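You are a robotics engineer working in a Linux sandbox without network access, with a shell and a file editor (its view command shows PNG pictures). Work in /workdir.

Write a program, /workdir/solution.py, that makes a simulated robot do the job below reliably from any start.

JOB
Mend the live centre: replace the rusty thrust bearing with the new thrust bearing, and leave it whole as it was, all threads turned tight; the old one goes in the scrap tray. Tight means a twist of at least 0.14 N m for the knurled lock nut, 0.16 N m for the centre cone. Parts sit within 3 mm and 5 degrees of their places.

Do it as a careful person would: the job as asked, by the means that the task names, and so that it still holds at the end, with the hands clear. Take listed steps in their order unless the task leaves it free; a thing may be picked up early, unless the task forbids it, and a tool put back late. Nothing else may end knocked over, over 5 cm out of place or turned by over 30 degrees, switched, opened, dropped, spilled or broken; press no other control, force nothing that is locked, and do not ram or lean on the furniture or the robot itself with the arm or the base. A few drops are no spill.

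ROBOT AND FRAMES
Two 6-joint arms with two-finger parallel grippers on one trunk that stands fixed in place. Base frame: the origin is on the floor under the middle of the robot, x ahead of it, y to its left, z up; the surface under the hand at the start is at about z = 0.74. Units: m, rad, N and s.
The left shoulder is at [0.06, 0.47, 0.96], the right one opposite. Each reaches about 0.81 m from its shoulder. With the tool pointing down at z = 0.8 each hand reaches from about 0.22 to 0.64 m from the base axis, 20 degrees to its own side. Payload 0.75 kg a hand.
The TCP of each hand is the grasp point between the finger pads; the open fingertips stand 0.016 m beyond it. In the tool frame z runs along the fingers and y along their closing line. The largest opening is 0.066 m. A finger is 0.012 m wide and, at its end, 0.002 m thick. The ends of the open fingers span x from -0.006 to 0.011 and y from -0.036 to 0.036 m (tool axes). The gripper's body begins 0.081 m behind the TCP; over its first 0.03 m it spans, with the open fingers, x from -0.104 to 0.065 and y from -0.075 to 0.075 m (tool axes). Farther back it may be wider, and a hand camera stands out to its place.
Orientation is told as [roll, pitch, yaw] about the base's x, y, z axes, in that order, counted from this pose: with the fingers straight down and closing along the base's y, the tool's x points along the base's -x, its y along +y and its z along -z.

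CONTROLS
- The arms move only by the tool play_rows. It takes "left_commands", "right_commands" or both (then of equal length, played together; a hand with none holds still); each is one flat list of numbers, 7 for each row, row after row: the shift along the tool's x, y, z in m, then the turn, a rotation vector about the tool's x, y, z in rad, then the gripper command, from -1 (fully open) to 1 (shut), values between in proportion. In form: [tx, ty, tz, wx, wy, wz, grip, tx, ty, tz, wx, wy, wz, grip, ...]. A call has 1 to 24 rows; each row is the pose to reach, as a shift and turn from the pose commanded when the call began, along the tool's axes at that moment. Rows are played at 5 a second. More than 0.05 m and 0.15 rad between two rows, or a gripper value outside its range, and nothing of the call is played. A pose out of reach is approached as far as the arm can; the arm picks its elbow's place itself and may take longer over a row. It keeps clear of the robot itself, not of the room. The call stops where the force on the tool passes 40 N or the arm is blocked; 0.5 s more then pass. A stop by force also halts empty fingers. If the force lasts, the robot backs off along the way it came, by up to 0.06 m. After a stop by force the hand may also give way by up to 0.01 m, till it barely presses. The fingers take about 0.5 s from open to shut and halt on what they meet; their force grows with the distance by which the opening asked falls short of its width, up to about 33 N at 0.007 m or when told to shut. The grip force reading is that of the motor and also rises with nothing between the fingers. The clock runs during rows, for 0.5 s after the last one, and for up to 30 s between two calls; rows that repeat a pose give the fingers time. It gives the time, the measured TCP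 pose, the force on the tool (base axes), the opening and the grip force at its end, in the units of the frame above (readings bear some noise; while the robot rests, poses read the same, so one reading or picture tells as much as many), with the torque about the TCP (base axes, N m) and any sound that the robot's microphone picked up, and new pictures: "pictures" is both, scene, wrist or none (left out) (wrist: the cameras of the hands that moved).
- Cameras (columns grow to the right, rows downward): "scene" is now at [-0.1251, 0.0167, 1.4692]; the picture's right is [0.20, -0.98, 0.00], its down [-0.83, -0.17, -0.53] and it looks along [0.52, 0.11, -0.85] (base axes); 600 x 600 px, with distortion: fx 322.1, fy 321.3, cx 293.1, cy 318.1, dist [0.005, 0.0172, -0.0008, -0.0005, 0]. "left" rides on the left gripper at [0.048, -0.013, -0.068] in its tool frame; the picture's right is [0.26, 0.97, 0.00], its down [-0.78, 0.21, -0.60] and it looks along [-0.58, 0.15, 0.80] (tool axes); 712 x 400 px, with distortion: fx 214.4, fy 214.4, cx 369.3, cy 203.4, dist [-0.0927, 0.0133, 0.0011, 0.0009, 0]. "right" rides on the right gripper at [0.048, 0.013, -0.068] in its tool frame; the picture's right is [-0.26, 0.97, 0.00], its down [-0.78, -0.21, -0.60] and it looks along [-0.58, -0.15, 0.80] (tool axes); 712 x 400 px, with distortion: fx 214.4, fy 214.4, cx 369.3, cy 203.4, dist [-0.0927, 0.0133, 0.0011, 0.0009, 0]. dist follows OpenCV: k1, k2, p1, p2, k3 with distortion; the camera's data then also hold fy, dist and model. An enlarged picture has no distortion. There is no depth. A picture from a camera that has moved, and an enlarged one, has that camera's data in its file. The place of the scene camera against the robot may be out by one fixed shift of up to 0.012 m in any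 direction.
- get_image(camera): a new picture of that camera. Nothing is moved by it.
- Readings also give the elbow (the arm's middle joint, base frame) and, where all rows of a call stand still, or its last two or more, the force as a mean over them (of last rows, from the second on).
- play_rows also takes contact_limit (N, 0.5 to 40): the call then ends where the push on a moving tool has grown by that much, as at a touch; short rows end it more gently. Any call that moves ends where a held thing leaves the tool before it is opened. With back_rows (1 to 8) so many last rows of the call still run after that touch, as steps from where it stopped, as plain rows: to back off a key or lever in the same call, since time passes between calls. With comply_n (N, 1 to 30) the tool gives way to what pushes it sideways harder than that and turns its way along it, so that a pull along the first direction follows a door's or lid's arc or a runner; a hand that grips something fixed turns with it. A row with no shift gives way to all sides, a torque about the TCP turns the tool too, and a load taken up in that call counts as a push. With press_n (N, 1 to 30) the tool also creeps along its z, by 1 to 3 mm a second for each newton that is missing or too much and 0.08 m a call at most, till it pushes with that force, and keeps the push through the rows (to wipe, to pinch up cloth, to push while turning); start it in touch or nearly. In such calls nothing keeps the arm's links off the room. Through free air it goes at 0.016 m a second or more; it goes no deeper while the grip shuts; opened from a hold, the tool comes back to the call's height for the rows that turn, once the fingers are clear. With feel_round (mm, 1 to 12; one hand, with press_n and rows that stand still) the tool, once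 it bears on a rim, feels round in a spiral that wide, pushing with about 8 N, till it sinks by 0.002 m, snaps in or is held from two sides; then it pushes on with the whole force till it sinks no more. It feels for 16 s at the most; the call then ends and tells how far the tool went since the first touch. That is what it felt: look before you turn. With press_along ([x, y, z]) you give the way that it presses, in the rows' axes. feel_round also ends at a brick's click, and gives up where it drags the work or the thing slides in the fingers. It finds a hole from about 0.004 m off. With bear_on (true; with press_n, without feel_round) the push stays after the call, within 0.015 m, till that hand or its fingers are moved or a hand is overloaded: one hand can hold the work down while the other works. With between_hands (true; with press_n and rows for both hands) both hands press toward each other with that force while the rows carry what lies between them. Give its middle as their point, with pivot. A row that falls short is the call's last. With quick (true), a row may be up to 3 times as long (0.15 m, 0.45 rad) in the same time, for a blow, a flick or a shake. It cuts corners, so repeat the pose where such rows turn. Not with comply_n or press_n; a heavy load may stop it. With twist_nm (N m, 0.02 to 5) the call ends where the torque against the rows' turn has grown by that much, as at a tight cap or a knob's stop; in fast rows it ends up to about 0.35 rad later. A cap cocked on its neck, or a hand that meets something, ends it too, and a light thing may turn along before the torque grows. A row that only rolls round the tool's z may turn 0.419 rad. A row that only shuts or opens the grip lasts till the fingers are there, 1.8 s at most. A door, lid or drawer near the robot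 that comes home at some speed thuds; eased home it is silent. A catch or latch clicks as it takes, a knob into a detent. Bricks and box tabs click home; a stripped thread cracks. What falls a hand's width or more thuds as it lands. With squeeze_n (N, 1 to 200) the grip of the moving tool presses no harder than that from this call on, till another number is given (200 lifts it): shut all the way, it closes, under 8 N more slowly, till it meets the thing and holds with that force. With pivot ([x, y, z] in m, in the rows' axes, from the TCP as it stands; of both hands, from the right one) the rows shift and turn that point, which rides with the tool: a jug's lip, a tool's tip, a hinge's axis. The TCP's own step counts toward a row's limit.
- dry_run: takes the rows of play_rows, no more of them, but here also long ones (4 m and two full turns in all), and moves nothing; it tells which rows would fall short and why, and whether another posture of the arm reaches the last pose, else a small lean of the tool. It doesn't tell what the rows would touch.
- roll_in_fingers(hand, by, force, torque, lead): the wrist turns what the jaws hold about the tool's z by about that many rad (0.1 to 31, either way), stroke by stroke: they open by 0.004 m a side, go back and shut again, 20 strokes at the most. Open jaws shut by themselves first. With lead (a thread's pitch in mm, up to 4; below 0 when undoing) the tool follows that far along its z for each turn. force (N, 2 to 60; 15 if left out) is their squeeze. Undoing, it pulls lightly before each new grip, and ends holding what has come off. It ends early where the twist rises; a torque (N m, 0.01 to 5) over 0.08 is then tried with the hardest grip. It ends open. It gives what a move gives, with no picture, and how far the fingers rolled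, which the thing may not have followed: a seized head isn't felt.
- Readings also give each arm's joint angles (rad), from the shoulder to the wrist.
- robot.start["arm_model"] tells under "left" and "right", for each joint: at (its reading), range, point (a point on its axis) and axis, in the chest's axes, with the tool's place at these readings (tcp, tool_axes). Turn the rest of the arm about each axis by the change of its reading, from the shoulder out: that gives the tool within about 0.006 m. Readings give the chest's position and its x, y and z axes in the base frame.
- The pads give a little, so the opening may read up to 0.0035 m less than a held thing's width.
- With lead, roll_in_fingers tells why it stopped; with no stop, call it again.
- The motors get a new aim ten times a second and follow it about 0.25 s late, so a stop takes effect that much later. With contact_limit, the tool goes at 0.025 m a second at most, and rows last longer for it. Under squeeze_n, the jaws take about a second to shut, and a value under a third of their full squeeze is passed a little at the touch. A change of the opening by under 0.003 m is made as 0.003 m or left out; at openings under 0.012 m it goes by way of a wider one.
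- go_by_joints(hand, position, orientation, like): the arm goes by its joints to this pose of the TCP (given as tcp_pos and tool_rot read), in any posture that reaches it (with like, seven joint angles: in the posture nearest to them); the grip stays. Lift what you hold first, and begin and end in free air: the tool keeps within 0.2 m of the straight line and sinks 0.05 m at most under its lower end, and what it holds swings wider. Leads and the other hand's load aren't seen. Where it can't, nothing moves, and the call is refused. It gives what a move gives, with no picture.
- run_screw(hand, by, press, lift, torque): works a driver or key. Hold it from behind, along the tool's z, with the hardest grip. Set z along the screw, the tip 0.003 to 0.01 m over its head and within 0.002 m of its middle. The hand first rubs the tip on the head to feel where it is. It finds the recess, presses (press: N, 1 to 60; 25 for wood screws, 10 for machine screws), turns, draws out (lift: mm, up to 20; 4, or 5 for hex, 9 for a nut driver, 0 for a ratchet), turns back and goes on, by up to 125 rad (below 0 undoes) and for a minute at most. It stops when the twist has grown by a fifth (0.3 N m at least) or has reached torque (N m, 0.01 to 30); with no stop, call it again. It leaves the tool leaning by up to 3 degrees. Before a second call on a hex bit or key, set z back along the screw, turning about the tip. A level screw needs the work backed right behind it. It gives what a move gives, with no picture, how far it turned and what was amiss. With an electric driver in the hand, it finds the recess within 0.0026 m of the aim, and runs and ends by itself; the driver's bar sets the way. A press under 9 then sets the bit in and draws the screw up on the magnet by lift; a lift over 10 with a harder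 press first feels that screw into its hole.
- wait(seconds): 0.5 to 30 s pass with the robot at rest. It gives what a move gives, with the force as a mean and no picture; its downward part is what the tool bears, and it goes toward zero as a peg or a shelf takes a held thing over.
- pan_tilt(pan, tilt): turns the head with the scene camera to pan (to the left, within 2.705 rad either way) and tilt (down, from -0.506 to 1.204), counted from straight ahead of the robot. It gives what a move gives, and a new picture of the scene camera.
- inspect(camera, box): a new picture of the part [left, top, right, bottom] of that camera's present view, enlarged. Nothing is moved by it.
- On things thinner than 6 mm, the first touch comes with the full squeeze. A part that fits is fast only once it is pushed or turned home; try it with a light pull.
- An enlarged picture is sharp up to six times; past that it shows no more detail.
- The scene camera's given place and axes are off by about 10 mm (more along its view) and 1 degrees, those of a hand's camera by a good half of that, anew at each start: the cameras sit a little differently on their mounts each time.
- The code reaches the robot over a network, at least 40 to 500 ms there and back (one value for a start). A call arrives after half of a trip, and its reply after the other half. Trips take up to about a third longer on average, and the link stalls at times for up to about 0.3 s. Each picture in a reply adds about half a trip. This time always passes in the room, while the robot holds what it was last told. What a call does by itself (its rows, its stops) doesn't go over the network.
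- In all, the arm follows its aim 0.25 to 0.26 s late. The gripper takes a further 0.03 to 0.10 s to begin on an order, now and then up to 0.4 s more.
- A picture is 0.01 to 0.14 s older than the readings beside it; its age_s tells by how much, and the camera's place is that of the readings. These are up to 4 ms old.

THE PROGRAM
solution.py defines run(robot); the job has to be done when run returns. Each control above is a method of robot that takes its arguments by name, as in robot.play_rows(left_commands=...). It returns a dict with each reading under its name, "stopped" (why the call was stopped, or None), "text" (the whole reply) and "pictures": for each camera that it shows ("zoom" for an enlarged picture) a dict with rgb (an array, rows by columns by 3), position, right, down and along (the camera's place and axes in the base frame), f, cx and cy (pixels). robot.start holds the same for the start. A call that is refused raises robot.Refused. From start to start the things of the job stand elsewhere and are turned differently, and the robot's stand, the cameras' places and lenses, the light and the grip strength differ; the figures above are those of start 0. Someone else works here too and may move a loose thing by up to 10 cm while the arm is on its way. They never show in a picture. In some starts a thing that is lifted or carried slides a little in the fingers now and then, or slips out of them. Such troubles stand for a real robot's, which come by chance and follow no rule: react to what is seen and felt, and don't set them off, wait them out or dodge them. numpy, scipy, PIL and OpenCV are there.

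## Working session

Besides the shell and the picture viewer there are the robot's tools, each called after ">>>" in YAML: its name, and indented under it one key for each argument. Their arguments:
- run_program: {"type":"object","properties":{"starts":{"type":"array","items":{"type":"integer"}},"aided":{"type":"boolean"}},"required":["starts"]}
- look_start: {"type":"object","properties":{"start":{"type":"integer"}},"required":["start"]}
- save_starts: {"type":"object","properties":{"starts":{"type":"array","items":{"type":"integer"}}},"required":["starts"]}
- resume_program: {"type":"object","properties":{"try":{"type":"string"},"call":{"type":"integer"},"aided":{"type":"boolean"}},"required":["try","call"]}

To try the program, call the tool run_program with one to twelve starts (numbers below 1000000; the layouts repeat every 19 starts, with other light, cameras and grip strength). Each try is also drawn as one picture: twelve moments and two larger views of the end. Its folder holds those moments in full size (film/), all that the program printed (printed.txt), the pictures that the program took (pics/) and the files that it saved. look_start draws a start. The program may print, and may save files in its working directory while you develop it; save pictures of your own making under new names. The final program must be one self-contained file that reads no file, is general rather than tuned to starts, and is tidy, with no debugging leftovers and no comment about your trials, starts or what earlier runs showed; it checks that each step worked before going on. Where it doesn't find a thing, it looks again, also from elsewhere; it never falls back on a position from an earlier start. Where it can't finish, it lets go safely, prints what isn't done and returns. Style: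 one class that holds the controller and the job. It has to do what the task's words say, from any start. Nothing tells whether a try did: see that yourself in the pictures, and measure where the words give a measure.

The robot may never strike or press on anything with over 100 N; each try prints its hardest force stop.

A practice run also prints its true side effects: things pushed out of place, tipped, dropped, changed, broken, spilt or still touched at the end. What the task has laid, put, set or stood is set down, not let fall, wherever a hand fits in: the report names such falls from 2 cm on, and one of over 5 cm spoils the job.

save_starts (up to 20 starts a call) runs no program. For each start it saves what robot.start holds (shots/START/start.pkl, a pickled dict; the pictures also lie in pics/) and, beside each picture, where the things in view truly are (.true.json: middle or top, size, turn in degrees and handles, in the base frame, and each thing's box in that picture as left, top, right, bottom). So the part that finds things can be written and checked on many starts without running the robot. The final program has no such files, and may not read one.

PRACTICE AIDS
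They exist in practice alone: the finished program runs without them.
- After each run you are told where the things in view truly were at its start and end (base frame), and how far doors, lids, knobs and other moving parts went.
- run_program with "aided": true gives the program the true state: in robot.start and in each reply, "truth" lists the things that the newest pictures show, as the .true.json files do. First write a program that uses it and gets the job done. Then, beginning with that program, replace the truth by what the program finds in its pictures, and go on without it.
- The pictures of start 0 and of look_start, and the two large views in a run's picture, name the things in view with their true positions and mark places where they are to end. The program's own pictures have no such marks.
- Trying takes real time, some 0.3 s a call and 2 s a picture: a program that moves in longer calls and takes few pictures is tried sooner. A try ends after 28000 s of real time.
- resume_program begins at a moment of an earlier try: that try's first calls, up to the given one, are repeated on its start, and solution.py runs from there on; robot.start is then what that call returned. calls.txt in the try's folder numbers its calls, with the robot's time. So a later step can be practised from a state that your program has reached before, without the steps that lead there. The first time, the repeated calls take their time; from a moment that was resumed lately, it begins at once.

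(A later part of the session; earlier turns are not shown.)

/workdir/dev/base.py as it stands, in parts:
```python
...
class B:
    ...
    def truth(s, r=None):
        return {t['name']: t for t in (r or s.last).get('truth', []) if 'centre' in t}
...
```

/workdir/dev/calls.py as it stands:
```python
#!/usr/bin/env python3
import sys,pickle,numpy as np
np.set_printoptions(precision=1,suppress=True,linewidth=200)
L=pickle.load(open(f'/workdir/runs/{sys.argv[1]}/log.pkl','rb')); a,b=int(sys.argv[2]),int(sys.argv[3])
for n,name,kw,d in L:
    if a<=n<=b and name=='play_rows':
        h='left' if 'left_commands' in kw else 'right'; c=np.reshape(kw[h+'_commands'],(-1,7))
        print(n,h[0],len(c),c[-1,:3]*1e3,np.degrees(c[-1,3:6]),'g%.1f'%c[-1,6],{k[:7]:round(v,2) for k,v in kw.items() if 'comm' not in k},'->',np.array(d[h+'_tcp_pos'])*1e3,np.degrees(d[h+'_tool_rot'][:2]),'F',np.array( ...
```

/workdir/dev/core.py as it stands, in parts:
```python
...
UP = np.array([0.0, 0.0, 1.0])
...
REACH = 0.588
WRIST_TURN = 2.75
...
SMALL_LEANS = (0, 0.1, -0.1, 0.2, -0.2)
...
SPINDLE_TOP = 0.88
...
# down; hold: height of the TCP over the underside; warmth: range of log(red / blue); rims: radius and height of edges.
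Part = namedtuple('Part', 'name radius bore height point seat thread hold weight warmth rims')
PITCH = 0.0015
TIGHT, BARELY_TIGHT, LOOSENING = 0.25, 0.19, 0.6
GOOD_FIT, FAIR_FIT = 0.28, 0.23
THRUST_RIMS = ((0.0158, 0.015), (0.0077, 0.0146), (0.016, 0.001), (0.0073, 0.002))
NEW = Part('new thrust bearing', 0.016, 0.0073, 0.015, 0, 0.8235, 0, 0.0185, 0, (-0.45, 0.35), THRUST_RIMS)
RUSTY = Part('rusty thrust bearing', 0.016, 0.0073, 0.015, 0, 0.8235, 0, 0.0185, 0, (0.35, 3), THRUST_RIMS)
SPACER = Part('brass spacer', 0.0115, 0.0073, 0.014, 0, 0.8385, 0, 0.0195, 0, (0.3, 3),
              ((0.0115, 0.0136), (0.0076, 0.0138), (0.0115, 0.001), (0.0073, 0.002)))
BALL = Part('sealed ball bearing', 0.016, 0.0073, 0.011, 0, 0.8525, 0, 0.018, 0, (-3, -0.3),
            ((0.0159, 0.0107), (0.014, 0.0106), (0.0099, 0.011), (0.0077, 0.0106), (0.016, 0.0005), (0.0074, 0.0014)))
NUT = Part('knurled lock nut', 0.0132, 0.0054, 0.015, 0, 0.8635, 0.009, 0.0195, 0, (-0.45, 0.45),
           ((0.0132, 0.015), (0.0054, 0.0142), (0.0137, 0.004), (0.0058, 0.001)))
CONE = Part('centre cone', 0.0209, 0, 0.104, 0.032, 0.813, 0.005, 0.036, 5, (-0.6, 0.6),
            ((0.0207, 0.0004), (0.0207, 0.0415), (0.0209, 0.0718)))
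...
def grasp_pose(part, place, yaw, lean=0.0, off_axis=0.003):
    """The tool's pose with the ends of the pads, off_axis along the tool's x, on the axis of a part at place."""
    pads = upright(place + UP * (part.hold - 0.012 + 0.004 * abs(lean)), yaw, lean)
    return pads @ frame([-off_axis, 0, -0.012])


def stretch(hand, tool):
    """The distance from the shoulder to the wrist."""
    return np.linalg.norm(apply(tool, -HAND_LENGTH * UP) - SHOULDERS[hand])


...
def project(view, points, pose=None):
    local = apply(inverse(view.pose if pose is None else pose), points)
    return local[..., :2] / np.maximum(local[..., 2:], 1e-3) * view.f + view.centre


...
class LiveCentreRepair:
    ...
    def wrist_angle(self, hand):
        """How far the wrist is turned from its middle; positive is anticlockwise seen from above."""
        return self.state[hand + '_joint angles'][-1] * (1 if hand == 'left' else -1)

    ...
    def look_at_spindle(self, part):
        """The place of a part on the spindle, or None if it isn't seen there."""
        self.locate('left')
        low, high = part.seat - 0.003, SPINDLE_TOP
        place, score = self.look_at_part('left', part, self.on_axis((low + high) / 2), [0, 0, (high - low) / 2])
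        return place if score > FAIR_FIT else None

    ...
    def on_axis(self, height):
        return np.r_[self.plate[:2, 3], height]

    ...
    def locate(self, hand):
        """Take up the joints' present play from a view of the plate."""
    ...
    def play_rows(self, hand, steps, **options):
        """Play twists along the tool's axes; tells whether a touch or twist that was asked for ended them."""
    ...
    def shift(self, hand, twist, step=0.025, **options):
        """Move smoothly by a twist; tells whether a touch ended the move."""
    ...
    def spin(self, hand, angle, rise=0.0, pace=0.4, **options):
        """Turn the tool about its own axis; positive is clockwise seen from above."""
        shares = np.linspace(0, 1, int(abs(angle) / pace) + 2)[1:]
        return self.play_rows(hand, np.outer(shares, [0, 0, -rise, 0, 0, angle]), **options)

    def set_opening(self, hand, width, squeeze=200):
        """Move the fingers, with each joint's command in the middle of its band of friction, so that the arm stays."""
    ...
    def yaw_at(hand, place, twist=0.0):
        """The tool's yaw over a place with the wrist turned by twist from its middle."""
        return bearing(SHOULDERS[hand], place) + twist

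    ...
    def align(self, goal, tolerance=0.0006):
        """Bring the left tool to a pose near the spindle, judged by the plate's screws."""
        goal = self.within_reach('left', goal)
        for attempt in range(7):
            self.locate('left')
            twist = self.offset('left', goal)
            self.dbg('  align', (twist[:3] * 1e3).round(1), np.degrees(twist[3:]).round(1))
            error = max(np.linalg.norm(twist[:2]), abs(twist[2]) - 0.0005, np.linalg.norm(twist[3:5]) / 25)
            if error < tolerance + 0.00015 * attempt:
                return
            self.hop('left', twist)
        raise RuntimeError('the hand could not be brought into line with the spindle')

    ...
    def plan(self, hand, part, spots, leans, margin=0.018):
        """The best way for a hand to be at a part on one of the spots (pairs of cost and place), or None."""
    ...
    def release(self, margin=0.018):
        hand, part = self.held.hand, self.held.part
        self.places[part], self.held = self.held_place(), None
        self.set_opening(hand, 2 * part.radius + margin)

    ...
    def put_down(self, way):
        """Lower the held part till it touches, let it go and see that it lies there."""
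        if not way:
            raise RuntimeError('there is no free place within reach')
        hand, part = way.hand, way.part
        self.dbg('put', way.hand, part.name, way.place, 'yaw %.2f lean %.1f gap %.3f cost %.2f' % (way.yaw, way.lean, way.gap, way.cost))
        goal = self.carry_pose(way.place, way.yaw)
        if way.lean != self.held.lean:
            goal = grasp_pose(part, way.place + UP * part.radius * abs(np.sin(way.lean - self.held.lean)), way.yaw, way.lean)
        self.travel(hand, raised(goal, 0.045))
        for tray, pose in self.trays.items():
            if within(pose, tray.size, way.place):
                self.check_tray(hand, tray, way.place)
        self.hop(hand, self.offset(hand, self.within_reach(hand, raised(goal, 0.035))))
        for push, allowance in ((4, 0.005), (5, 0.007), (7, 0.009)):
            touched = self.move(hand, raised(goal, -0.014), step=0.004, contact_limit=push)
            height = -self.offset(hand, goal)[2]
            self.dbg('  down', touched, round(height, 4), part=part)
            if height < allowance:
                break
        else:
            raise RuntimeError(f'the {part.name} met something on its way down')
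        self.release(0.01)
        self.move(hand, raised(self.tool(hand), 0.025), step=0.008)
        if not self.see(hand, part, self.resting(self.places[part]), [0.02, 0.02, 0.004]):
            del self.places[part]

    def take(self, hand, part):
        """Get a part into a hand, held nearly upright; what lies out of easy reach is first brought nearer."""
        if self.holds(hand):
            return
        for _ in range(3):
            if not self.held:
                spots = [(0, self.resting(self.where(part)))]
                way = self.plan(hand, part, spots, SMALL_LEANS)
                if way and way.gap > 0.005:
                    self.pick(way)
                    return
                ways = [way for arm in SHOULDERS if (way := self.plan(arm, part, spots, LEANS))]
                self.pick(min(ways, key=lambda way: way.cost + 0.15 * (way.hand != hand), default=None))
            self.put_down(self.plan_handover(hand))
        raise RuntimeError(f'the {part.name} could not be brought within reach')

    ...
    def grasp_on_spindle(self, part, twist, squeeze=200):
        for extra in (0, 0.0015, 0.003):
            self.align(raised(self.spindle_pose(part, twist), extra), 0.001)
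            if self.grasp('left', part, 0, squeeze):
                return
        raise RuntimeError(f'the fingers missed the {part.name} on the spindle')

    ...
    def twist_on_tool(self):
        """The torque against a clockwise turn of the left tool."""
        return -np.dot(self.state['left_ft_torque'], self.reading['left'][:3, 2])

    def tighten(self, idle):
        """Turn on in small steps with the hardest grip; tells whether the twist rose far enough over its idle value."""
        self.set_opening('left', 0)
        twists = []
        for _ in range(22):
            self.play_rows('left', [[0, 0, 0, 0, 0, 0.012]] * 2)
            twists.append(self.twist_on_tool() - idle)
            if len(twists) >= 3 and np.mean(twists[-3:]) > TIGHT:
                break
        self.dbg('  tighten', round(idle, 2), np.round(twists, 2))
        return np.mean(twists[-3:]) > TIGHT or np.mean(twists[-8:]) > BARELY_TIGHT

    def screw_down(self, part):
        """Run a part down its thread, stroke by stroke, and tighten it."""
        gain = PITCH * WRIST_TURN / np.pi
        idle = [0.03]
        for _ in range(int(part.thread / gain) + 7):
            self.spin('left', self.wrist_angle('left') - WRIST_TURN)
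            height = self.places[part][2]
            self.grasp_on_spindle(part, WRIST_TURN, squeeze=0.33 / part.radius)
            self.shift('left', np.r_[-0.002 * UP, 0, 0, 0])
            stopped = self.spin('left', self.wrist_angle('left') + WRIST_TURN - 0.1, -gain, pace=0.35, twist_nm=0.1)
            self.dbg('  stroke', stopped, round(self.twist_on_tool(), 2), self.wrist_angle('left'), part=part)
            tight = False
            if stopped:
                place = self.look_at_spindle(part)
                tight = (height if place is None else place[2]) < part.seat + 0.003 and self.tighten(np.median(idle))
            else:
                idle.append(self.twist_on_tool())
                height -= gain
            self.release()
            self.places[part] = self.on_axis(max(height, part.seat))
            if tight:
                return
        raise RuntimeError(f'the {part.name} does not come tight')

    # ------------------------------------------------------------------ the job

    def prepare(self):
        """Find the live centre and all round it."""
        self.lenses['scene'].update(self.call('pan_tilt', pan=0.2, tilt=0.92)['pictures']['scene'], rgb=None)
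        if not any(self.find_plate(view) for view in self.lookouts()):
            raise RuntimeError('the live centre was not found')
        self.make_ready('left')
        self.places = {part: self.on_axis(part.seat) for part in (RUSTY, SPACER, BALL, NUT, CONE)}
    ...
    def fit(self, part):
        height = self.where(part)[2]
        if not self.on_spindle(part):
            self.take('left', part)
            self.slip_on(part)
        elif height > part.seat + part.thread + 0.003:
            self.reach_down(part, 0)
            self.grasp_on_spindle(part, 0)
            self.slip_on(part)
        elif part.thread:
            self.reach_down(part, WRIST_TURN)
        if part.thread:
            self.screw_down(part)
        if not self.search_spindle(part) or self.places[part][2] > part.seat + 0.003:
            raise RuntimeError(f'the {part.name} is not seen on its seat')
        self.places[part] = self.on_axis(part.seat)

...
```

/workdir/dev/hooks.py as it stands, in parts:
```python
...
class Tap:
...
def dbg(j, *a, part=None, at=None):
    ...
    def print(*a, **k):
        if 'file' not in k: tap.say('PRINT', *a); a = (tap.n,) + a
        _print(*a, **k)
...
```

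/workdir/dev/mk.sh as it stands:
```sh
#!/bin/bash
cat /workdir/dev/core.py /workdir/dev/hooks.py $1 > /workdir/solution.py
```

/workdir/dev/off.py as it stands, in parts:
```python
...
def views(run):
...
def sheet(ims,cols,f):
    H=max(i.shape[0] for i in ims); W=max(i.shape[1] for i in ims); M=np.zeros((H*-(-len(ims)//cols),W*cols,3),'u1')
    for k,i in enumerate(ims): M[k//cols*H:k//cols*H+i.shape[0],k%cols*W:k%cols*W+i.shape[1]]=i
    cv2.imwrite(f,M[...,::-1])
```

```bash
cd /workdir; cat > /tmp/a.py <<'E'
import glob,re,sys,numpy as np,collections
pat=sys.argv[1]
for run in sorted(glob.glob(f'/workdir/runs/{pat}')):
    lines=open(run+'/dbg.txt').read().split('\n'); runs=[];cur=0
    for l in lines:
        if '  align' in l: cur+=1
        elif '  locate' in l: continue
        elif cur: runs.append(cur);cur=0
    nl=collections.Counter(l.split()[2] for l in lines if '  locate' in l)
    print(run[-12:],'aligns',sorted(collections.Counter(runs).items()),'screws',sorted(nl.items()))
D=collections.defaultdict(list)
for run in sorted(glob.glob(f'/workdir/runs/{pat}')):
    for l in open(run+'/dbg.txt'):
        m=re.match(r'\d+ see left (.*) \[.*\] score (\S+) warm (\S+) TRUE z (\S+) tilt \S+ err \[\s*(\S+)\s+(\S+)\s+(\S+)\s*\]',l)
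        if m and float(m[4])>.8 and abs(float(m[5]))<.05: D[m[1]].append((float(m[2]),float(m[3]),float(m[7])))
for k,v in D.items(): v=np.array(v); print(k,len(v),v.min(0),v.max(0))
E
python3 /tmp/a.py '024_*'; grep -h -A12 'hold' runs/024_start5/dbg.txt | grep align | head -30 | cut -c1-80
```

```text
s/024_start0 aligns [(1, 12), (2, 5), (3, 9), (4, 2), (5, 3)] screws [('2', 8), ('3', 58), ('4', 22)]
s/024_start1 aligns [(1, 8), (2, 5), (3, 11), (4, 2), (5, 5)] screws [('2', 7), ('3', 66), ('4', 27)]
/024_start10 aligns [(1, 5), (2, 4), (3, 11), (4, 4), (5, 8), (7, 5), (9, 1)] screws [('2', 13), ('3', 139), ('4', 31)]
/024_start17 aligns [(1, 10), (2, 2), (3, 9), (4, 7), (5, 3)] screws [('2', 2), ('3', 77), ('4', 22)]
s/024_start2 aligns [(1, 12), (2, 4), (3, 10), (4, 5), (5, 1)] screws [('1', 8), ('2', 9), ('3', 50), ('4', 21)]
s/024_start3 aligns [(1, 9), (2, 4), (3, 8), (4, 7), (5, 1), (6, 1)] screws [('2', 8), ('3', 62), ('4', 27)]
s/024_start5 aligns [(1, 7), (2, 4), (3, 9), (4, 4), (5, 5), (6, 4)] screws [('2', 13), ('3', 96), ('4', 26)]
s/024_start7 aligns [(1, 7), (3, 1), (4, 4), (5, 1)] screws [('1', 1), ('3', 31), ('4', 16)]
new thrust bearing 7 [ 0.31  0.   -1.4 ] [0.45 0.01 1.9 ]
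brass spacer 7 [ 0.31  0.97 -0.4 ] [0.45 1.03 2.  ]
sealed ball bearing 7 [ 0.33 -0.93  0.1 ] [ 0.49 -0.89  2.2 ]
knurled lock nut 15 [ 0.26 -0.03  0.6 ] [ 0.42 -0.01  2.  ]
centre cone 24 [ 0.33 -0.03 -1.  ] [0.47 0.01 0.2 ]
rusty thrust bearing 1 [0.52 0.64 1.1 ] [0.52 0.64 1.1 ]
91   align [  4.4  -9.  -11.5] [-0.1  1.6 -0.4] 
93   align [-1.4 -0.5  1.8] [-0.5 -0.1 -0. ] 
139   align [  2.2  -9.2 -12.6] [-0.1  1.6 -0.2] 
141   align [ 1.6 -1.6  0.5] [-0.4 -0.3 -0.2] 
187   align [  2.9  -8.8 -10.7] [-0.5  1.3 -0.8] 
189   align [ 0.5 -2.5  0.8] [-0.4 -0.   0.3] 
220   align [-3.4 -8.8 -7.2] [-0.4 -0.   0.1] 
222   align [-0.5 -1.4  2.7] [-0.4  0.  -0.4] 
224   align [ 0.7  0.4 -0.2] [ 0.3 -0.   0.2] 
226   align [-0.4  0.1 -1.4] [-0.1 -0.1 -0.4] 
287   align [-4.7 -4.6 -2.9] [-1.2 -0.4  0.1] 
289   align [ 0.6 -1.   0.9] [-0.2  0.1  0.2] 
291   align [-1.2 -0.2 -2.3] [-0.2 -0.  -0. ] 
293   align [-0.5  0.   0.2] [ 0.1  0.1 -0.2] 
311   align [-5.9 -2.7  0.1] [-1.3 -0.1 -0.3] 
313   align [ 1.7 -1.9  0.2] [0.1 0.  0.4] 
315   align [0.3 0.6 0.6] [-0.1 -0.1  0.1] 
317   align [-1.  -0.4 -2.2] [-0.1  0.1 -0.4] 
337   align [ 0.  -0.2 -5.4] [ 0.3 -0.1 -0.5] 
339   align [0.5 1.1 0.7] [-0.2 -0.   0. ] 
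341   align [-2.5  0.9 -3.3] [-0.1 -0.1  0.1] 
343   align [ 1.5  0.7 -0.1] [ 0.2  0.3 -0.5] 
434   align [ 0.3 -0.9 -6.7] [-0.2 -0.4  0.3] 
436   align [0.5 1.1 1.4] [-0.1 -0.1 -0.1] 
438   align [-0.5 -0.5 -0.7] [0.1 0.  0.1] 
475   align [ 0.1 -1.8 -9.1] [ 0.1 -0.1 -0.1] 
477   align [ 0.1 -0.4  0.8] [-0.  -0.2 -0.1] 
508   align [ 2.   0.  -6.9] [-0.3  0.   0.6] 
510   align [-1.3  0.6  0.8] [ 0.1  0.  -0.1] 
512   align [ 0.1 -0.5  0.4] [-0.1 -0.1 -0.2] 
```

View /workdir/runs/024_start7/film.png

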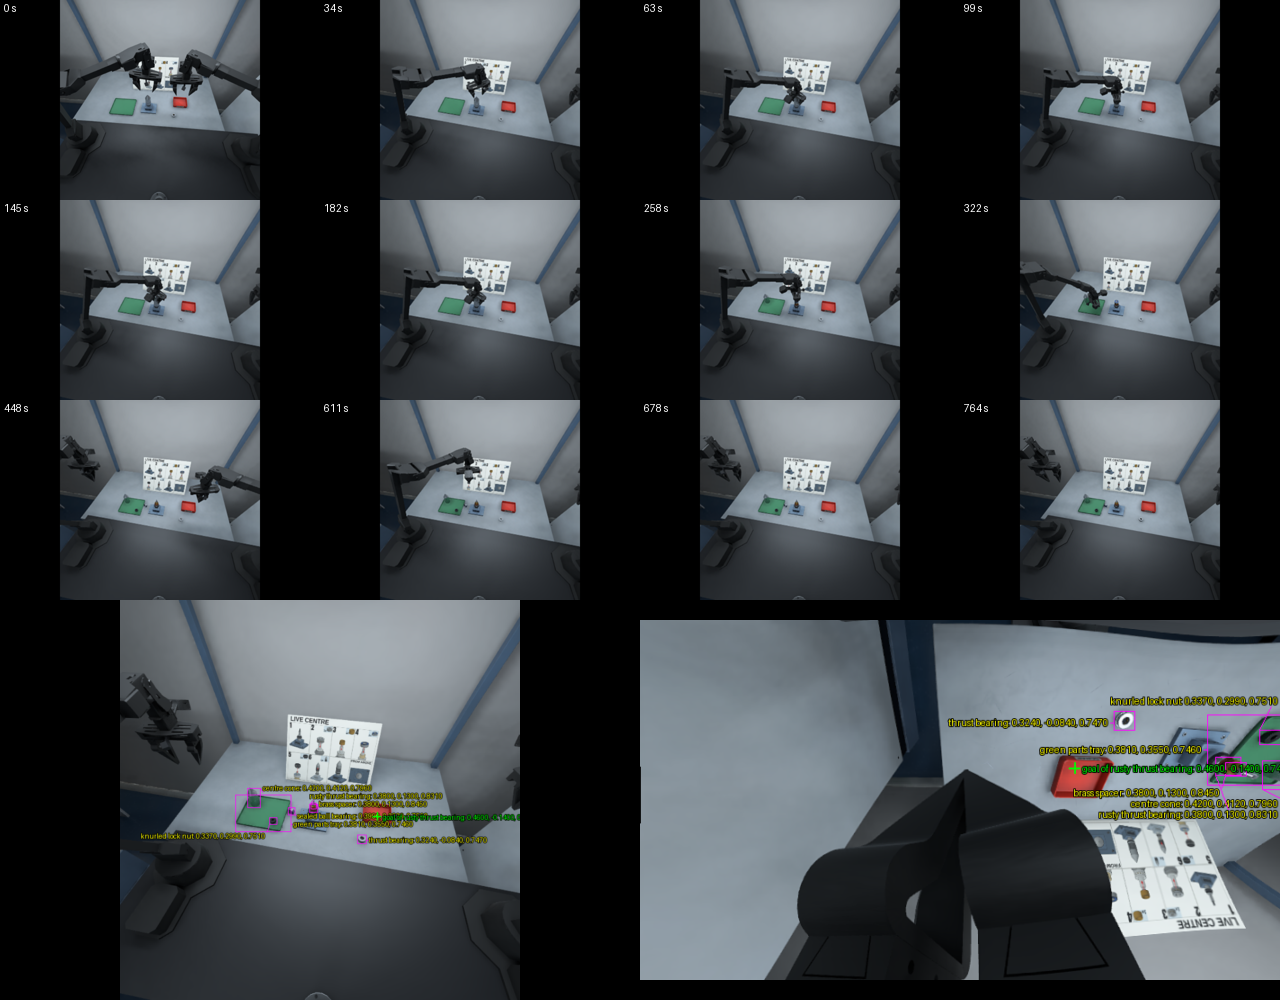

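```bash
cd /workdir; python3 dev/calls.py 024_start7 216 222 | cut -c1-200; cat > /tmp/a.py <<'E'
import sys,time; sys.path.insert(0,'/workdir/dev')
from off import *
V=views('024_start7'); ims=[]
for n in V:
    if 222<n<325:
        j,v=V[n]()
        if v.f<(900 if v.camera=='scene' else 330):
            t=v.truth['sealed ball bearing']; c=np.array(t['centre']); q=project(v,c)
            print(n,v.camera,v.rgb.shape,round(v.f),q.round(),t['tilt'],t['yaw'],t['centre'])
            if (q>0).all() and q[0]<v.rgb.shape[1] and q[1]<v.rgb.shape[0]:
                ims.append(cv2.resize(cv2.getRectSubPix(v.rgb,(100,100),tuple(q)),None,fx=3,fy=3,interpolation=cv2.INTER_CUBIC))
sheet(ims,5,'/tmp/s.png')
t=time.time(); j,v=V[min(n for n in V if n>223)]()
E
python3 /tmp/a.py
```

```text
216 l 2 [0. 0. 0.] [0. 0. 0.] g1.0 {'squeeze': 200} -> [380.1 124.5 871.6] [-3.2 -1.6] F [ 0.6 -1.1  0.8] Tz -0.02 w 0.0301 j6 0.033 
217 l 4 [ -4.5  -1.3 -23.4] [ 0.  -1.  -0.2] g1.0 {} -> [380.9 123.7 886.8] [-3.  -1.5] F [ 1.5 -1.6 -2.5] Tz 0.0 w 0.0311 j6 0.047 
218 l 6 [ -1.8  -1.3 -26.2] [-0. -0.  0.] g1.0 {} -> [382.1 122.8 912.6] [-3.  -1.5] F [ 1.2 -1.2 -4.5] Tz 0.0 w 0.0299 j6 0.052 
220 l 3 [ -0.8  -0.6 -11.2] [-0. -0.  0.] g1.0 {} -> [382.7 122.3 923.5] [-3.  -1.5] F [ 0.6 -1.2 -3.2] Tz -0.01 w 0.0299 j6 0.054 
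221 l 22 [ 93.6 151.2 -13.7] [-13.9 -14.  -86.1] g1.0 {} -> [402.7 229.2 929.1] [-0.4 -9.5] F [ 2.7 -1.9  1.6] Tz 0.05 w 0.0 j6 0.946 in row 14 
222 l 15 [  20.6  281.1 -157.8] [ 2.4 11.3  0.7] g1.0 {} -> [ 296.8  495.6 1075.5] [-3.1  2.4] F [ 0.8 -0.3 -2.5] Tz 0.01 w 0.0 j6 0.045 
224 scene (600, 600, 3) 544 [260. 347.] 90 72.0 [0.399, 0.233, 0.756]
229 scene (600, 600, 3) 544 [260. 347.] 90 72.0 [0.399, 0.233, 0.756]
238 left (398, 712, 3) 179 [338. 148.] 90 72.0 [0.399, 0.233, 0.756]
247 left (398, 712, 3) 178 [379.  71.] 90 72.0 [0.399, 0.233, 0.756]
257 left (398, 712, 3) 180 [335. 114.] 90 72.0 [0.399, 0.233, 0.756]
267 left (398, 712, 3) 180 [373. 162.] 90 72.0 [0.399, 0.233, 0.756]
295 right (398, 712, 3) 183 [532. 161.] 90 72.0 [0.399, 0.233, 0.756]
305 right (398, 712, 3) 184 [305. 243.] 90 72.0 [0.399, 0.233, 0.756]
```

View /tmp/s.png

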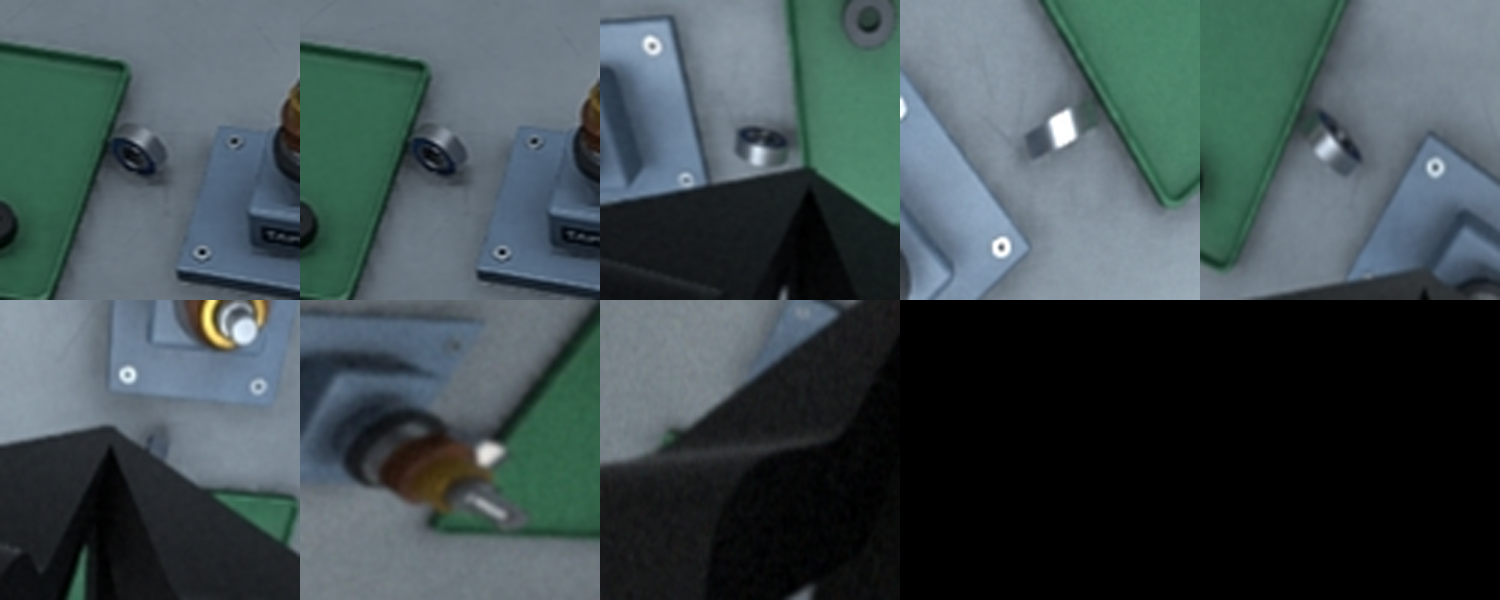

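```bash
cd /workdir; awk '$1>=205 && $1<=224' runs/024_start7/dbg.txt | cut -c1-170; grep -h '  hold' runs/024_*/dbg.txt | awk '{ for(i=1;i<=NF;i++) if($i=="tip" && ($(i+1)>4 || $(i+1)<-4)) print }' | cut -c1-170; grep -h '  hold' runs/024_start7/dbg.txt | cut -c1-150
```

```text
208   locate 4 [-0.09  0.06 -0.06 -0.05  0.08 -0.03] 2.9 
208   align [-3.7 -1.8 -1.2] [-0.8  0.6 -0.7] 
210   locate 3 [-0.07 -0.02  0.01 -0.12  0.02  0.02] 0.3 
210   align [ 0.1 -0.3  2.2] [ 0.2 -0.1  0.1] 
212   locate 3 [-0.1  -0.03  0.02 -0.15  0.06  0.03] 0.3 
212   align [-0.3  0.3 -2.3] [-0.2 -0.1  0.4] 
214   locate 3 [-0.12 -0.04  0.03 -0.17  0.07  0.04] 0.6 
214   align [-0.  -0.6  0.2] [ 0.2  0.  -0. ] 
216   grasp sealed ball bearing 0.0301 TRUE z 0.8525 tilt 0
219   hold sealed ball bearing [ 1.2  0.1 25.6] 0.27 [ 3.9  0.1 26.6] 0.49 tip 11.9 TRUE z 0.8845 tilt 13 err [ 1.9 -0.2  1.3]
219 put left sealed ball bearing [0.4173 0.304  0.744 ] yaw 0.74 lean 0.0 gap 0.009 cost 0.80 
221 SOUND heard: thud
221 play_rows STOPPED stopped in row 14 (left hand): the held thing left the tool; the commanded pose is now the measured one
221 PRINT Trouble: the sealed ball bearing slipped out of the fingers.
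221 STEP take_off sealed ball bearing 1  t 361 real 242
224 leaflet [0.5949 0.1179] 0.02 0.6 
224 tray parts tray [0.3736 0.3589 3.1672] 0.002 
224 tray scrap tray [ 0.4634 -0.1339  1.6007] 0.0012 
291   hold new thrust bearing [ 5.1  0.2 20.8] 0.4 [ 8.6  0.2 21.1] 0.3 tip 10.0 TRUE z 0.8235 tilt 0 err [0.4 0.2 0.2]
82   hold centre cone [-5.5 -1.6 32.1] 0.13 [-3.1 -1.6 35.9] 0.14 tip 5.2 TRUE z 0.8170 tilt 0 err [-1.8  8.5 19.2]
86   hold centre cone [-4.9 -1.8 31.2] 0.13 [-5.2 -1.8 25.8] 0.17 tip -4.5 TRUE z 0.8170 tilt 0 err [-1.6  8.1 20. ]
90   hold centre cone [-3.  -1.  30.1] 0.13 [10.3 -1.  32.7] 0.13 tip 14.3 TRUE z 0.8170 tilt 0 err [-1.5  5.9 21.1]
526   hold new thrust bearing [ 2.9 -0.2 17.4] 0.39 [ 6.2 -0.2 14.9] 0.29 tip 5.7 TRUE z 0.8235 tilt 0 err [-0.7  0.2  1. ]
299   hold new thrust bearing [ 1.3  0.4 22.2] 0.4 [ 2.8  0.4 22.7] 0.39 tip 4.8 TRUE z 0.8235 tilt 1 err [ 0.9 -0.3 -0.1]
338   hold brass spacer [ 5.6  0.1 19.9] 0.43 [ 6.1  0.1 19.8] 0.47 tip 4.5 TRUE z 0.8600 tilt 4 err [-0.3 -0.1  1.4]
107   hold centre cone [ 5.2 -0.8 29.8] 0.14 [16.  -0.8 37.3] 0.17 tip 16.9 TRUE z 0.8170 tilt 0 err [ 1.4 -1.4 31.5]
111   hold centre cone [ 5.1 -0.9 29.8] 0.15 [15.9 -0.9 36.8] 0.17 tip 16.2 TRUE z 0.8170 tilt 0 err [ 1.3 -1.1 31.5]
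115   hold centre cone [ 5.6 -0.8 28.5] 0.17 [11.4 -0.8 32. ] 0.16 tip 8.5 TRUE z 0.8170 tilt 0 err [ 1.7 -1.3 32.6]
119   hold centre cone [ 5.2 -0.8 27.4] 0.16 [11.2 -0.8 30.5] 0.17 tip 8.8 TRUE z 0.8170 tilt 0 err [ 1.7 -1.2 32.2]
155   hold centre cone [ 6.4 -0.6 30.1] 0.14 [17.  -0.6 36.7] 0.21 tip 15.5 TRUE z 0.8170 tilt 0 err [ 1.4 -1.4 32. ]
159   hold centre cone [ 5.9 -0.5 30.2] 0.14 [16.4 -0.5 36.7] 0.21 tip 15.4 TRUE z 0.8170 tilt 0 err [ 1.1 -1.3 31.1]
163   hold centre cone [ 6.3 -0.4 28.8] 0.14 [16.6 -0.4 34. ] 0.17 tip 14.3 TRUE z 0.8170 tilt 0 err [ 1.3 -1.4 32.2]
167   hold centre cone [ 5.2 -0.6 30.4] 0.16 [15.7 -0.6 36.5] 0.17 tip 15.0 TRUE z 0.8170 tilt 0 err [ 0.5 -0.8 30.1]
171   hold centre cone [ 5.4 -0.4 28.6] 0.16 [14.1 -0.4 34.7] 0.18 tip 13.1 TRUE z 0.8170 tilt 0 err [ 0.9 -1.2 30.9]
219   hold sealed ball bearing [ 1.2  0.1 25.6] 0.27 [ 3.9  0.1 26.6] 0.49 tip 11.9 TRUE z 0.8845 tilt 13 err [ 1.9 -0.2  1.3]
62   hold centre cone [ 3.8 -1.4 44.6] 0.23 [ 4.  -1.4 44.6] 0.23 tip 0.5 TRUE z 0.8170 tilt 0 err [ 2.  -1.6  2.1]
92   hold centre cone [ 7.5  0.5 40.6] 0.16 [ 8.6  0.5 42.3] 0.19 tip 2.9 TRUE z 0.8170 tilt 0 err [ 3.2 -2.5  8.5]
96   hold centre cone [ 7.  -0.1 44. ] 0.17 [ 6.8 -0.1 49.9] 0.27 tip 2.8 TRUE z 0.8170 tilt 0 err [ 2.9 -1.5  5.2]
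128   hold centre cone [-0.3  0.1 36.4] 0.38 [ 0.4  0.1 36.6] 0.4 tip 0.6 TRUE z 0.8950 tilt 0 err [0.5 1.  0.7]
193   hold knurled lock nut [-0.6  0.  19.9] 0.42 [-0.3  0.  19.8] 0.44 tip 1.0 TRUE z 0.8935 tilt 0 err [-0.2  0.2  1.3]
219   hold sealed ball bearing [ 1.2  0.1 25.6] 0.27 [ 3.9  0.1 26.6] 0.49 tip 11.9 TRUE z 0.8845 tilt 13 err [ 1.9 -0.2  1.3]
```

```bash
cd /workdir; python3 - <<'E'
s=open('dev/core.py').read()
def rep(a,b,n=1):
    global s
    assert s.count(a)==n,(s.count(a),a)
    s=s.replace(a,b)
rep('''        for attempt in range(7):
            self.locate('left')''','''        for attempt in range(10):
            self.locate('left')''')
rep("tolerance + 0.00015 * attempt","tolerance + 0.00017 * attempt")
rep('''        for push, allowance in ((4, 0.005), (5, 0.007), (7, 0.009)):''','''        for push in (4, 5, 6, 7, 8):''')
rep("if height < allowance:","if height < 0.001 * (push + 1):")
a=s.index("    def tighten(self"); b=s.index("    # ------------------------------------------------------------------ the job")
s=s[:a]+'''    def tighten(self, idle):
        """Turn on in small steps with the hardest grip; tells whether the twist rose well over what is asked."""
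        asked = self.held.part.tight
        self.set_opening('left', 0)
        twists = [0, 0]
        while len(twists) < 42 and self.wrist_angle('left') > -WRIST_TURN - 0.2:
            self.play_rows('left', [[0, 0, 0, 0, 0, 0.02]] * 2)
            twists.append(self.twist_on_tool() - idle)
            if np.mean(twists[-3:]) > 1.75 * asked:
                self.dbg('  tighten', round(idle, 2), np.round(twists, 2))
                return True
        self.dbg('  tighten NOT', round(idle, 2), np.round(twists, 2))
        return len(twists) > 30 and np.convolve(twists, np.ones(8) / 8).max() > 1.25 * asked

    def screw_down(self, part):
        """Run a part down its thread, stroke by stroke, and tighten it."""
        gain = PITCH * WRIST_TURN / np.pi
        idle = [0.03]
        for _ in range(int(part.thread / gain) + 7):
            self.spin('left', self.wrist_angle('left') - WRIST_TURN)
            height = self.places[part][2]
            self.grasp_on_spindle(part, WRIST_TURN, squeeze=0.33 / part.radius)
            self.shift('left', np.r_[-0.002 * UP, 0, 0, 0])
            stopped = self.spin('left', self.wrist_angle('left') + WRIST_TURN - 0.1, -gain, pace=0.35, twist_nm=0.1)
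            self.dbg('  stroke', stopped, round(self.twist_on_tool(), 2), self.wrist_angle('left'), part=part)
            tight = False
            if stopped:
                place = self.look_at_spindle(part)
                seated = (height if place is None else place[2]) < part.seat + SEATED
                tight = seated and self.tighten(np.median(idle))
            else:
                idle.append(self.twist_on_tool())
                height -= gain
            self.release()
            self.places[part] = self.on_axis(max(height, part.seat))
            if tight:
                return
        raise RuntimeError(f'the {part.name} does not come tight')

'''+s[b:]
rep("TIGHT, BARELY_TIGHT, LOOSENING = 0.25, 0.19, 0.6","LOOSENING = 0.6\nSEATED = 0.0037")
rep("self.places[part][2] > part.seat + 0.003:","self.places[part][2] > part.seat + SEATED:")
rep("height > part.seat + part.thread + 0.003:","height > part.seat + part.thread + SEATED:")
rep("seat thread hold weight warmth rims')","seat thread tight hold weight warmth rims')")
rep("0.8235, 0, 0.0185,","0.8235, 0, 0, 0.0185,",2)
rep("0.8385, 0, 0.0195,","0.8385, 0, 0, 0.0195,")
rep("0.8525, 0, 0.018,","0.8525, 0, 0, 0.018,")
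rep("0.8635, 0.009, 0.0195,","0.8635, 0.009, 0.14, 0.0195,")
rep("0.813, 0.005, 0.036,","0.813, 0.005, 0.16, 0.036,")
rep('''    def take(self, hand, part):
        """Get a part into a hand, held nearly upright; what lies out of easy reach is first brought nearer."""''','''    def take(self, hand, part, leans=SMALL_LEANS):
        """Get a part into a hand with one of the leans; what lies out of easy reach is first brought nearer."""''')
rep("way = self.plan(hand, part, spots, SMALL_LEANS)","way = self.plan(hand, part, spots, leans)")
rep('''            self.take('left', part)
''','''            over = self.on_axis(SPINDLE_TOP + 0.006)
            poses = {lean: grasp_pose(part, over, self.yaw_at('left', over), lean) for lean in SMALL_LEANS}
            self.take('left', part, [lean for lean in poses if stretch('left', poses[lean]) < REACH - 0.01] or [0.3])
''')
open('dev/core.py','w').write(s)
E
dev/mk.sh; python3 -c "import ast;ast.parse(open('solution.py').read())"
```

```text
(no output)
```

>>> run_program:
  starts: [4,6,8,9,11,12,13,14,15,16,18,29]
  aided: true

```text
start 4: the program ran to its end; ended at 906 s after 577 calls; force stops 0; side effects: none; picture: runs/026_start4/film.png
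truly, at the start (base frame, m): thrust bearing middle [0.393, -0.002, 0.747], turned 77.0 degrees; centre cone middle [0.48, 0.18, 0.865], turned -90.0 degrees; scrap tray top [0.505, 0.004, 0.744], turned 2.0 degrees; green parts tray middle [0.48, 0.405, 0.746], turned -90.0 degrees; scrap tray middle [0.505, 0.004, 0.755], turned 2.0 degrees
truly, at the end (base frame, m): thrust bearing middle [0.48, 0.18, 0.831], turned 43.0 degrees; centre cone middle [0.48, 0.18, 0.865], turned -71.0 degrees; rusty thrust bearing middle [0.503, 0.003, 0.751], turned -123.0 degrees; scrap tray top [0.505, 0.004, 0.744], turned 2.0 degrees; green parts tray middle [0.481, 0.405, 0.746], turned -90.0 degrees

start 6: the program ran to its end; ended at 971 s after 662 calls; force stops 0; side effects: none; picture: runs/026_start6/film.png
truly, at the start (base frame, m): thrust bearing middle [0.375, 0.024, 0.747], turned -145.0 degrees; centre cone middle [0.48, 0.13, 0.865], turned -90.0 degrees; scrap tray top [0.54, -0.005, 0.744], turned -68.0 degrees; green parts tray middle [0.48, 0.355, 0.746], turned -90.0 degrees; scrap tray middle [0.54, -0.005, 0.755], turned -68.0 degrees
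truly, at the end (base frame, m): thrust bearing middle [0.48, 0.13, 0.831], turned -122.0 degrees; centre cone middle [0.48, 0.13, 0.865], turned -129.0 degrees; rusty thrust bearing middle [0.559, 0.0, 0.751], turned -82.0 degrees; scrap tray top [0.54, -0.005, 0.744], turned -68.0 degrees; green parts tray middle [0.48, 0.355, 0.746], turned -90.0 degrees
72 Trouble: the centre cone slipped out of the fingers.
73 Trouble: stopped in row 1 (left hand): the held thing left the tool; the commanded pose is now the measured one.

start 8: the program ran to its end; ended at 1175 s after 590 calls; force stops 0; side effects: none; picture: runs/026_start8/film.png
truly, at the start (base frame, m): thrust bearing middle [0.397, -0.098, 0.747], turned 93.0 degrees; centre cone middle [0.43, 0.13, 0.865], turned -90.0 degrees; scrap tray top [0.51, -0.14, 0.744], turned -90.0 degrees; scrap tray middle [0.51, -0.14, 0.755], turned -90.0 degrees
truly, at the end (base frame, m): thrust bearing middle [0.43, 0.13, 0.831], turned 152.0 degrees; centre cone middle [0.43, 0.13, 0.865], turned -70.0 degrees; rusty thrust bearing middle [0.51, -0.139, 0.751], turned -169.0 degrees; scrap tray top [0.51, -0.138, 0.744], turned -90.0 degrees; green parts tray middle [0.431, 0.355, 0.746], turned -90.0 degrees

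start 9: the program ran to its end; ended at 851 s after 556 calls; force stops 0; side effects: none; picture: runs/026_start9/film.png
truly, at the start (base frame, m): thrust bearing middle [0.322, -0.042, 0.747], turned 42.0 degrees; centre cone middle [0.33, 0.18, 0.865], turned -90.0 degrees; scrap tray top [0.41, -0.09, 0.744], turned -90.0 degrees; scrap tray middle [0.41, -0.09, 0.755], turned -90.0 degrees; green parts tray middle [0.33, 0.405, 0.746], turned -90.0 degrees
truly, at the end (base frame, m): thrust bearing middle [0.33, 0.18, 0.831], turned 177.0 degrees; centre cone middle [0.33, 0.18, 0.865], turned -77.0 degrees; rusty thrust bearing middle [0.411, -0.096, 0.751], turned -173.0 degrees; scrap tray top [0.41, -0.09, 0.744], turned -90.0 degrees; green parts tray middle [0.33, 0.405, 0.746], turned -90.0 degrees

start 11: the program ran to its end; ended at 1259 s after 661 calls; force stops 0; side effects: none; picture: runs/026_start11/film.png
truly, at the start (base frame, m): thrust bearing middle [0.483, 0.02, 0.747], turned -93.0 degrees; centre cone middle [0.48, 0.18, 0.865], turned -90.0 degrees; scrap tray top [0.56, -0.09, 0.744], turned -90.0 degrees; green parts tray middle [0.48, 0.405, 0.746], turned -90.0 degrees; scrap tray middle [0.56, -0.09, 0.755], turned -90.0 degrees
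truly, at the end (base frame, m): thrust bearing middle [0.48, 0.18, 0.831], turned -81.0 degrees; centre cone middle [0.48, 0.18, 0.865], turned -160.0 degrees; rusty thrust bearing middle [0.562, -0.09, 0.751], turned -161.0 degrees; scrap tray top [0.56, -0.09, 0.744], turned -90.0 degrees; green parts tray middle [0.48, 0.405, 0.746], turned -90.0 degrees
361 Trouble: the sealed ball bearing is not where it was.

start 12: the program ran to its end; ended at 637 s after 415 calls; force stops 0; side effects: none; picture: runs/026_start12/film.png
truly, at the start (base frame, m): thrust bearing middle [0.356, 0.005, 0.747], turned -160.0 degrees; centre cone middle [0.38, 0.18, 0.865], turned -90.0 degrees; scrap tray top [0.46, -0.09, 0.744], turned -90.0 degrees; scrap tray middle [0.46, -0.09, 0.755], turned -90.0 degrees; green parts tray middle [0.38, 0.405, 0.746], turned -90.0 degrees
truly, at the end (base frame, m): thrust bearing middle [0.356, 0.005, 0.747], turned -160.0 degrees; brass spacer middle [0.338, 0.464, 0.751], turned -84.0 degrees; sealed ball bearing middle [0.424, 0.348, 0.749], turned -6.0 degrees; knurled lock nut middle [0.339, 0.348, 0.751], turned 139.0 degrees; centre cone middle [0.422, 0.462, 0.796], turned -84.0 degrees; rusty thrust bearing middle [0.213, -0.092, 0.747], turned -114.0 degrees; scrap tray top [0.46, -0.09, 0.744], turned -90.0 degrees; green parts tray middle [0.381, 0.405, 0.746], turned -90.0 degrees
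258 Trouble: the rusty thrust bearing is not where it was.
302 Trouble: the fingers missed the rusty thrust bearing.
339 Trouble: the fingers missed the rusty thrust bearing.
376 Trouble: the fingers missed the rusty thrust bearing.
413 Trouble: the fingers missed the rusty thrust bearing.
413 Stopped: the step failed five times. Not done: scrap rusty thrust bearing, fit new thrust bearing, fit brass spacer, fit sealed ball bearing, fit knurled lock nut, fit centre cone

start 13: the program ran to its end; ended at 1121 s after 659 calls; force stops 0; side effects: none; picture: runs/026_start13/film.png
truly, at the start (base frame, m): thrust bearing middle [0.337, 0.014, 0.747], turned 38.0 degrees; centre cone middle [0.33, 0.13, 0.865], turned -90.0 degrees; scrap tray top [0.41, -0.14, 0.744], turned -90.0 degrees; scrap tray middle [0.41, -0.14, 0.755], turned -90.0 degrees; leaflet middle [0.598, 0.162, 0.873], turned -94.0 degrees; green parts tray middle [0.33, 0.355, 0.746], turned -90.0 degrees
truly, at the end (base frame, m): thrust bearing middle [0.33, 0.13, 0.831], turned 45.0 degrees; centre cone middle [0.33, 0.13, 0.865], turned -75.0 degrees; rusty thrust bearing middle [0.411, -0.136, 0.751], turned -163.0 degrees; scrap tray top [0.41, -0.14, 0.744], turned -90.0 degrees; green parts tray middle [0.33, 0.355, 0.746], turned -90.0 degrees; scrap tray middle [0.41, -0.14, 0.755], turned -90.0 degrees

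start 14: the program ran to its end; ended at 760 s after 470 calls; force stops 0; side effects: none; picture: runs/026_start14/film.png
truly, at the start (base frame, m): thrust bearing middle [0.335, 0.042, 0.747], turned -30.0 degrees; centre cone middle [0.33, 0.18, 0.865], turned -90.0 degrees; scrap tray top [0.41, -0.09, 0.744], turned -90.0 degrees; scrap tray middle [0.41, -0.09, 0.755], turned -90.0 degrees; leaflet middle [0.572, 0.223, 0.873], turned -89.0 degrees; green parts tray middle [0.33, 0.405, 0.746], turned -90.0 degrees
truly, at the end (base frame, m): thrust bearing middle [0.33, 0.18, 0.831], turned -20.0 degrees; brass spacer middle [0.33, 0.18, 0.845], turned -90.0 degrees; sealed ball bearing middle [0.33, 0.18, 0.858], turned -91.0 degrees; knurled lock nut middle [0.184, 0.35, 0.747], turned 156.0 degrees; centre cone middle [0.373, 0.464, 0.796], turned -79.0 degrees; rusty thrust bearing middle [0.415, -0.085, 0.751], turned -172.0 degrees; scrap tray top [0.41, -0.09, 0.744], turned -90.0 degrees; green parts tray middle [0.33, 0.405, 0.746], turned -90.0 degrees
403 Trouble: the knurled lock nut slipped out of the fingers.
420 Trouble: the knurled lock nut is not where it was.
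437 Trouble: the knurled lock nut is not where it was.
454 Trouble: the knurled lock nut is not where it was.
468 Trouble: the knurled lock nut is not where it was.
468 Stopped: the step failed five times. Not done: fit knurled lock nut, fit centre cone

start 15: the program ran to its end; ended at 1002 s after 597 calls; force stops 0; side effects: none; picture: runs/026_start15/film.png
truly, at the start (base frame, m): thrust bearing middle [0.276, -0.078, 0.747], turned 112.0 degrees; centre cone middle [0.33, 0.18, 0.865], turned -90.0 degrees; scrap tray top [0.41, -0.09, 0.744], turned -90.0 degrees; scrap tray middle [0.41, -0.09, 0.755], turned -90.0 degrees; leaflet middle [0.627, 0.177, 0.873], turned -86.0 degrees; green parts tray middle [0.33, 0.405, 0.746], turned -90.0 degrees
truly, at the end (base frame, m): thrust bearing middle [0.33, 0.18, 0.831], turned 133.0 degrees; centre cone middle [0.33, 0.18, 0.865], turned -89.0 degrees; rusty thrust bearing middle [0.416, -0.085, 0.751], turned -171.0 degrees; scrap tray top [0.41, -0.09, 0.744], turned -90.0 degrees; green parts tray middle [0.33, 0.405, 0.746], turned -90.0 degrees

start 16: the program ran to its end; ended at 1011 s after 644 calls; force stops 0; side effects: none; picture: runs/026_start16/film.png
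truly, at the start (base frame, m): thrust bearing middle [0.331, 0.101, 0.747], turned 45.0 degrees; centre cone middle [0.43, 0.18, 0.865], turned -90.0 degrees; scrap tray top [0.476, 0.018, 0.744], turned 5.0 degrees; scrap tray middle [0.476, 0.018, 0.755], turned 5.0 degrees; green parts tray middle [0.43, 0.405, 0.746], turned -90.0 degrees
truly, at the end (base frame, m): thrust bearing middle [0.43, 0.18, 0.831], turned 82.0 degrees; centre cone middle [0.43, 0.18, 0.865], turned -71.0 degrees; rusty thrust bearing middle [0.472, 0.029, 0.751], turned -134.0 degrees; scrap tray top [0.476, 0.018, 0.744], turned 6.0 degrees; green parts tray middle [0.431, 0.405, 0.746], turned -90.0 degrees
234 Trouble: the new thrust bearing is not where it was.
490 Trouble: the knurled lock nut slipped out of the fingers.

start 18: the program ran to its end; ended at 923 s after 589 calls; force stops 0; side effects: none; picture: runs/026_start18/film.png
truly, at the start (base frame, m): thrust bearing middle [0.46, 0.153, 0.747], turned 50.0 degrees; centre cone middle [0.33, 0.18, 0.865], turned -90.0 degrees; scrap tray top [0.387, 0.047, 0.744], turned -91.0 degrees; scrap tray middle [0.387, 0.047, 0.755], turned -91.0 degrees; green parts tray middle [0.33, 0.405, 0.746], turned -90.0 degrees
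truly, at the end (base frame, m): thrust bearing middle [0.33, 0.18, 0.831], turned 94.0 degrees; centre cone middle [0.33, 0.18, 0.865], turned -102.0 degrees; rusty thrust bearing middle [0.39, 0.049, 0.751], turned -43.0 degrees; scrap tray top [0.387, 0.047, 0.744], turned -91.0 degrees; green parts tray middle [0.33, 0.405, 0.746], turned -90.0 degrees

start 29: the program ran to its end; ended at 1176 s after 773 calls; force stops 1, the hardest at 40 N; side effects: none; picture: runs/026_start29/film.png
truly, at the start (base frame, m): thrust bearing middle [0.597, -0.028, 0.747], turned -42.0 degrees; centre cone middle [0.48, 0.08, 0.865], turned -90.0 degrees; scrap tray top [0.448, -0.077, 0.744], turned -58.0 degrees; scrap tray middle [0.448, -0.077, 0.755], turned -58.0 degrees; green parts tray middle [0.48, 0.305, 0.746], turned -90.0 degrees
truly, at the end (base frame, m): thrust bearing middle [0.48, 0.08, 0.831], turned 1.0 degrees; centre cone middle [0.48, 0.08, 0.865], turned -133.0 degrees; rusty thrust bearing middle [0.446, -0.075, 0.751], turned -128.0 degrees; scrap tray top [0.449, -0.076, 0.744], turned -58.0 degrees; green parts tray middle [0.48, 0.305, 0.746], turned -90.0 degrees
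77 Trouble: stopped in row 6 (left hand): the force on the tool passed its limit at 40 N (the readings are from after the stop); the commanded pose is now the measured one.
```

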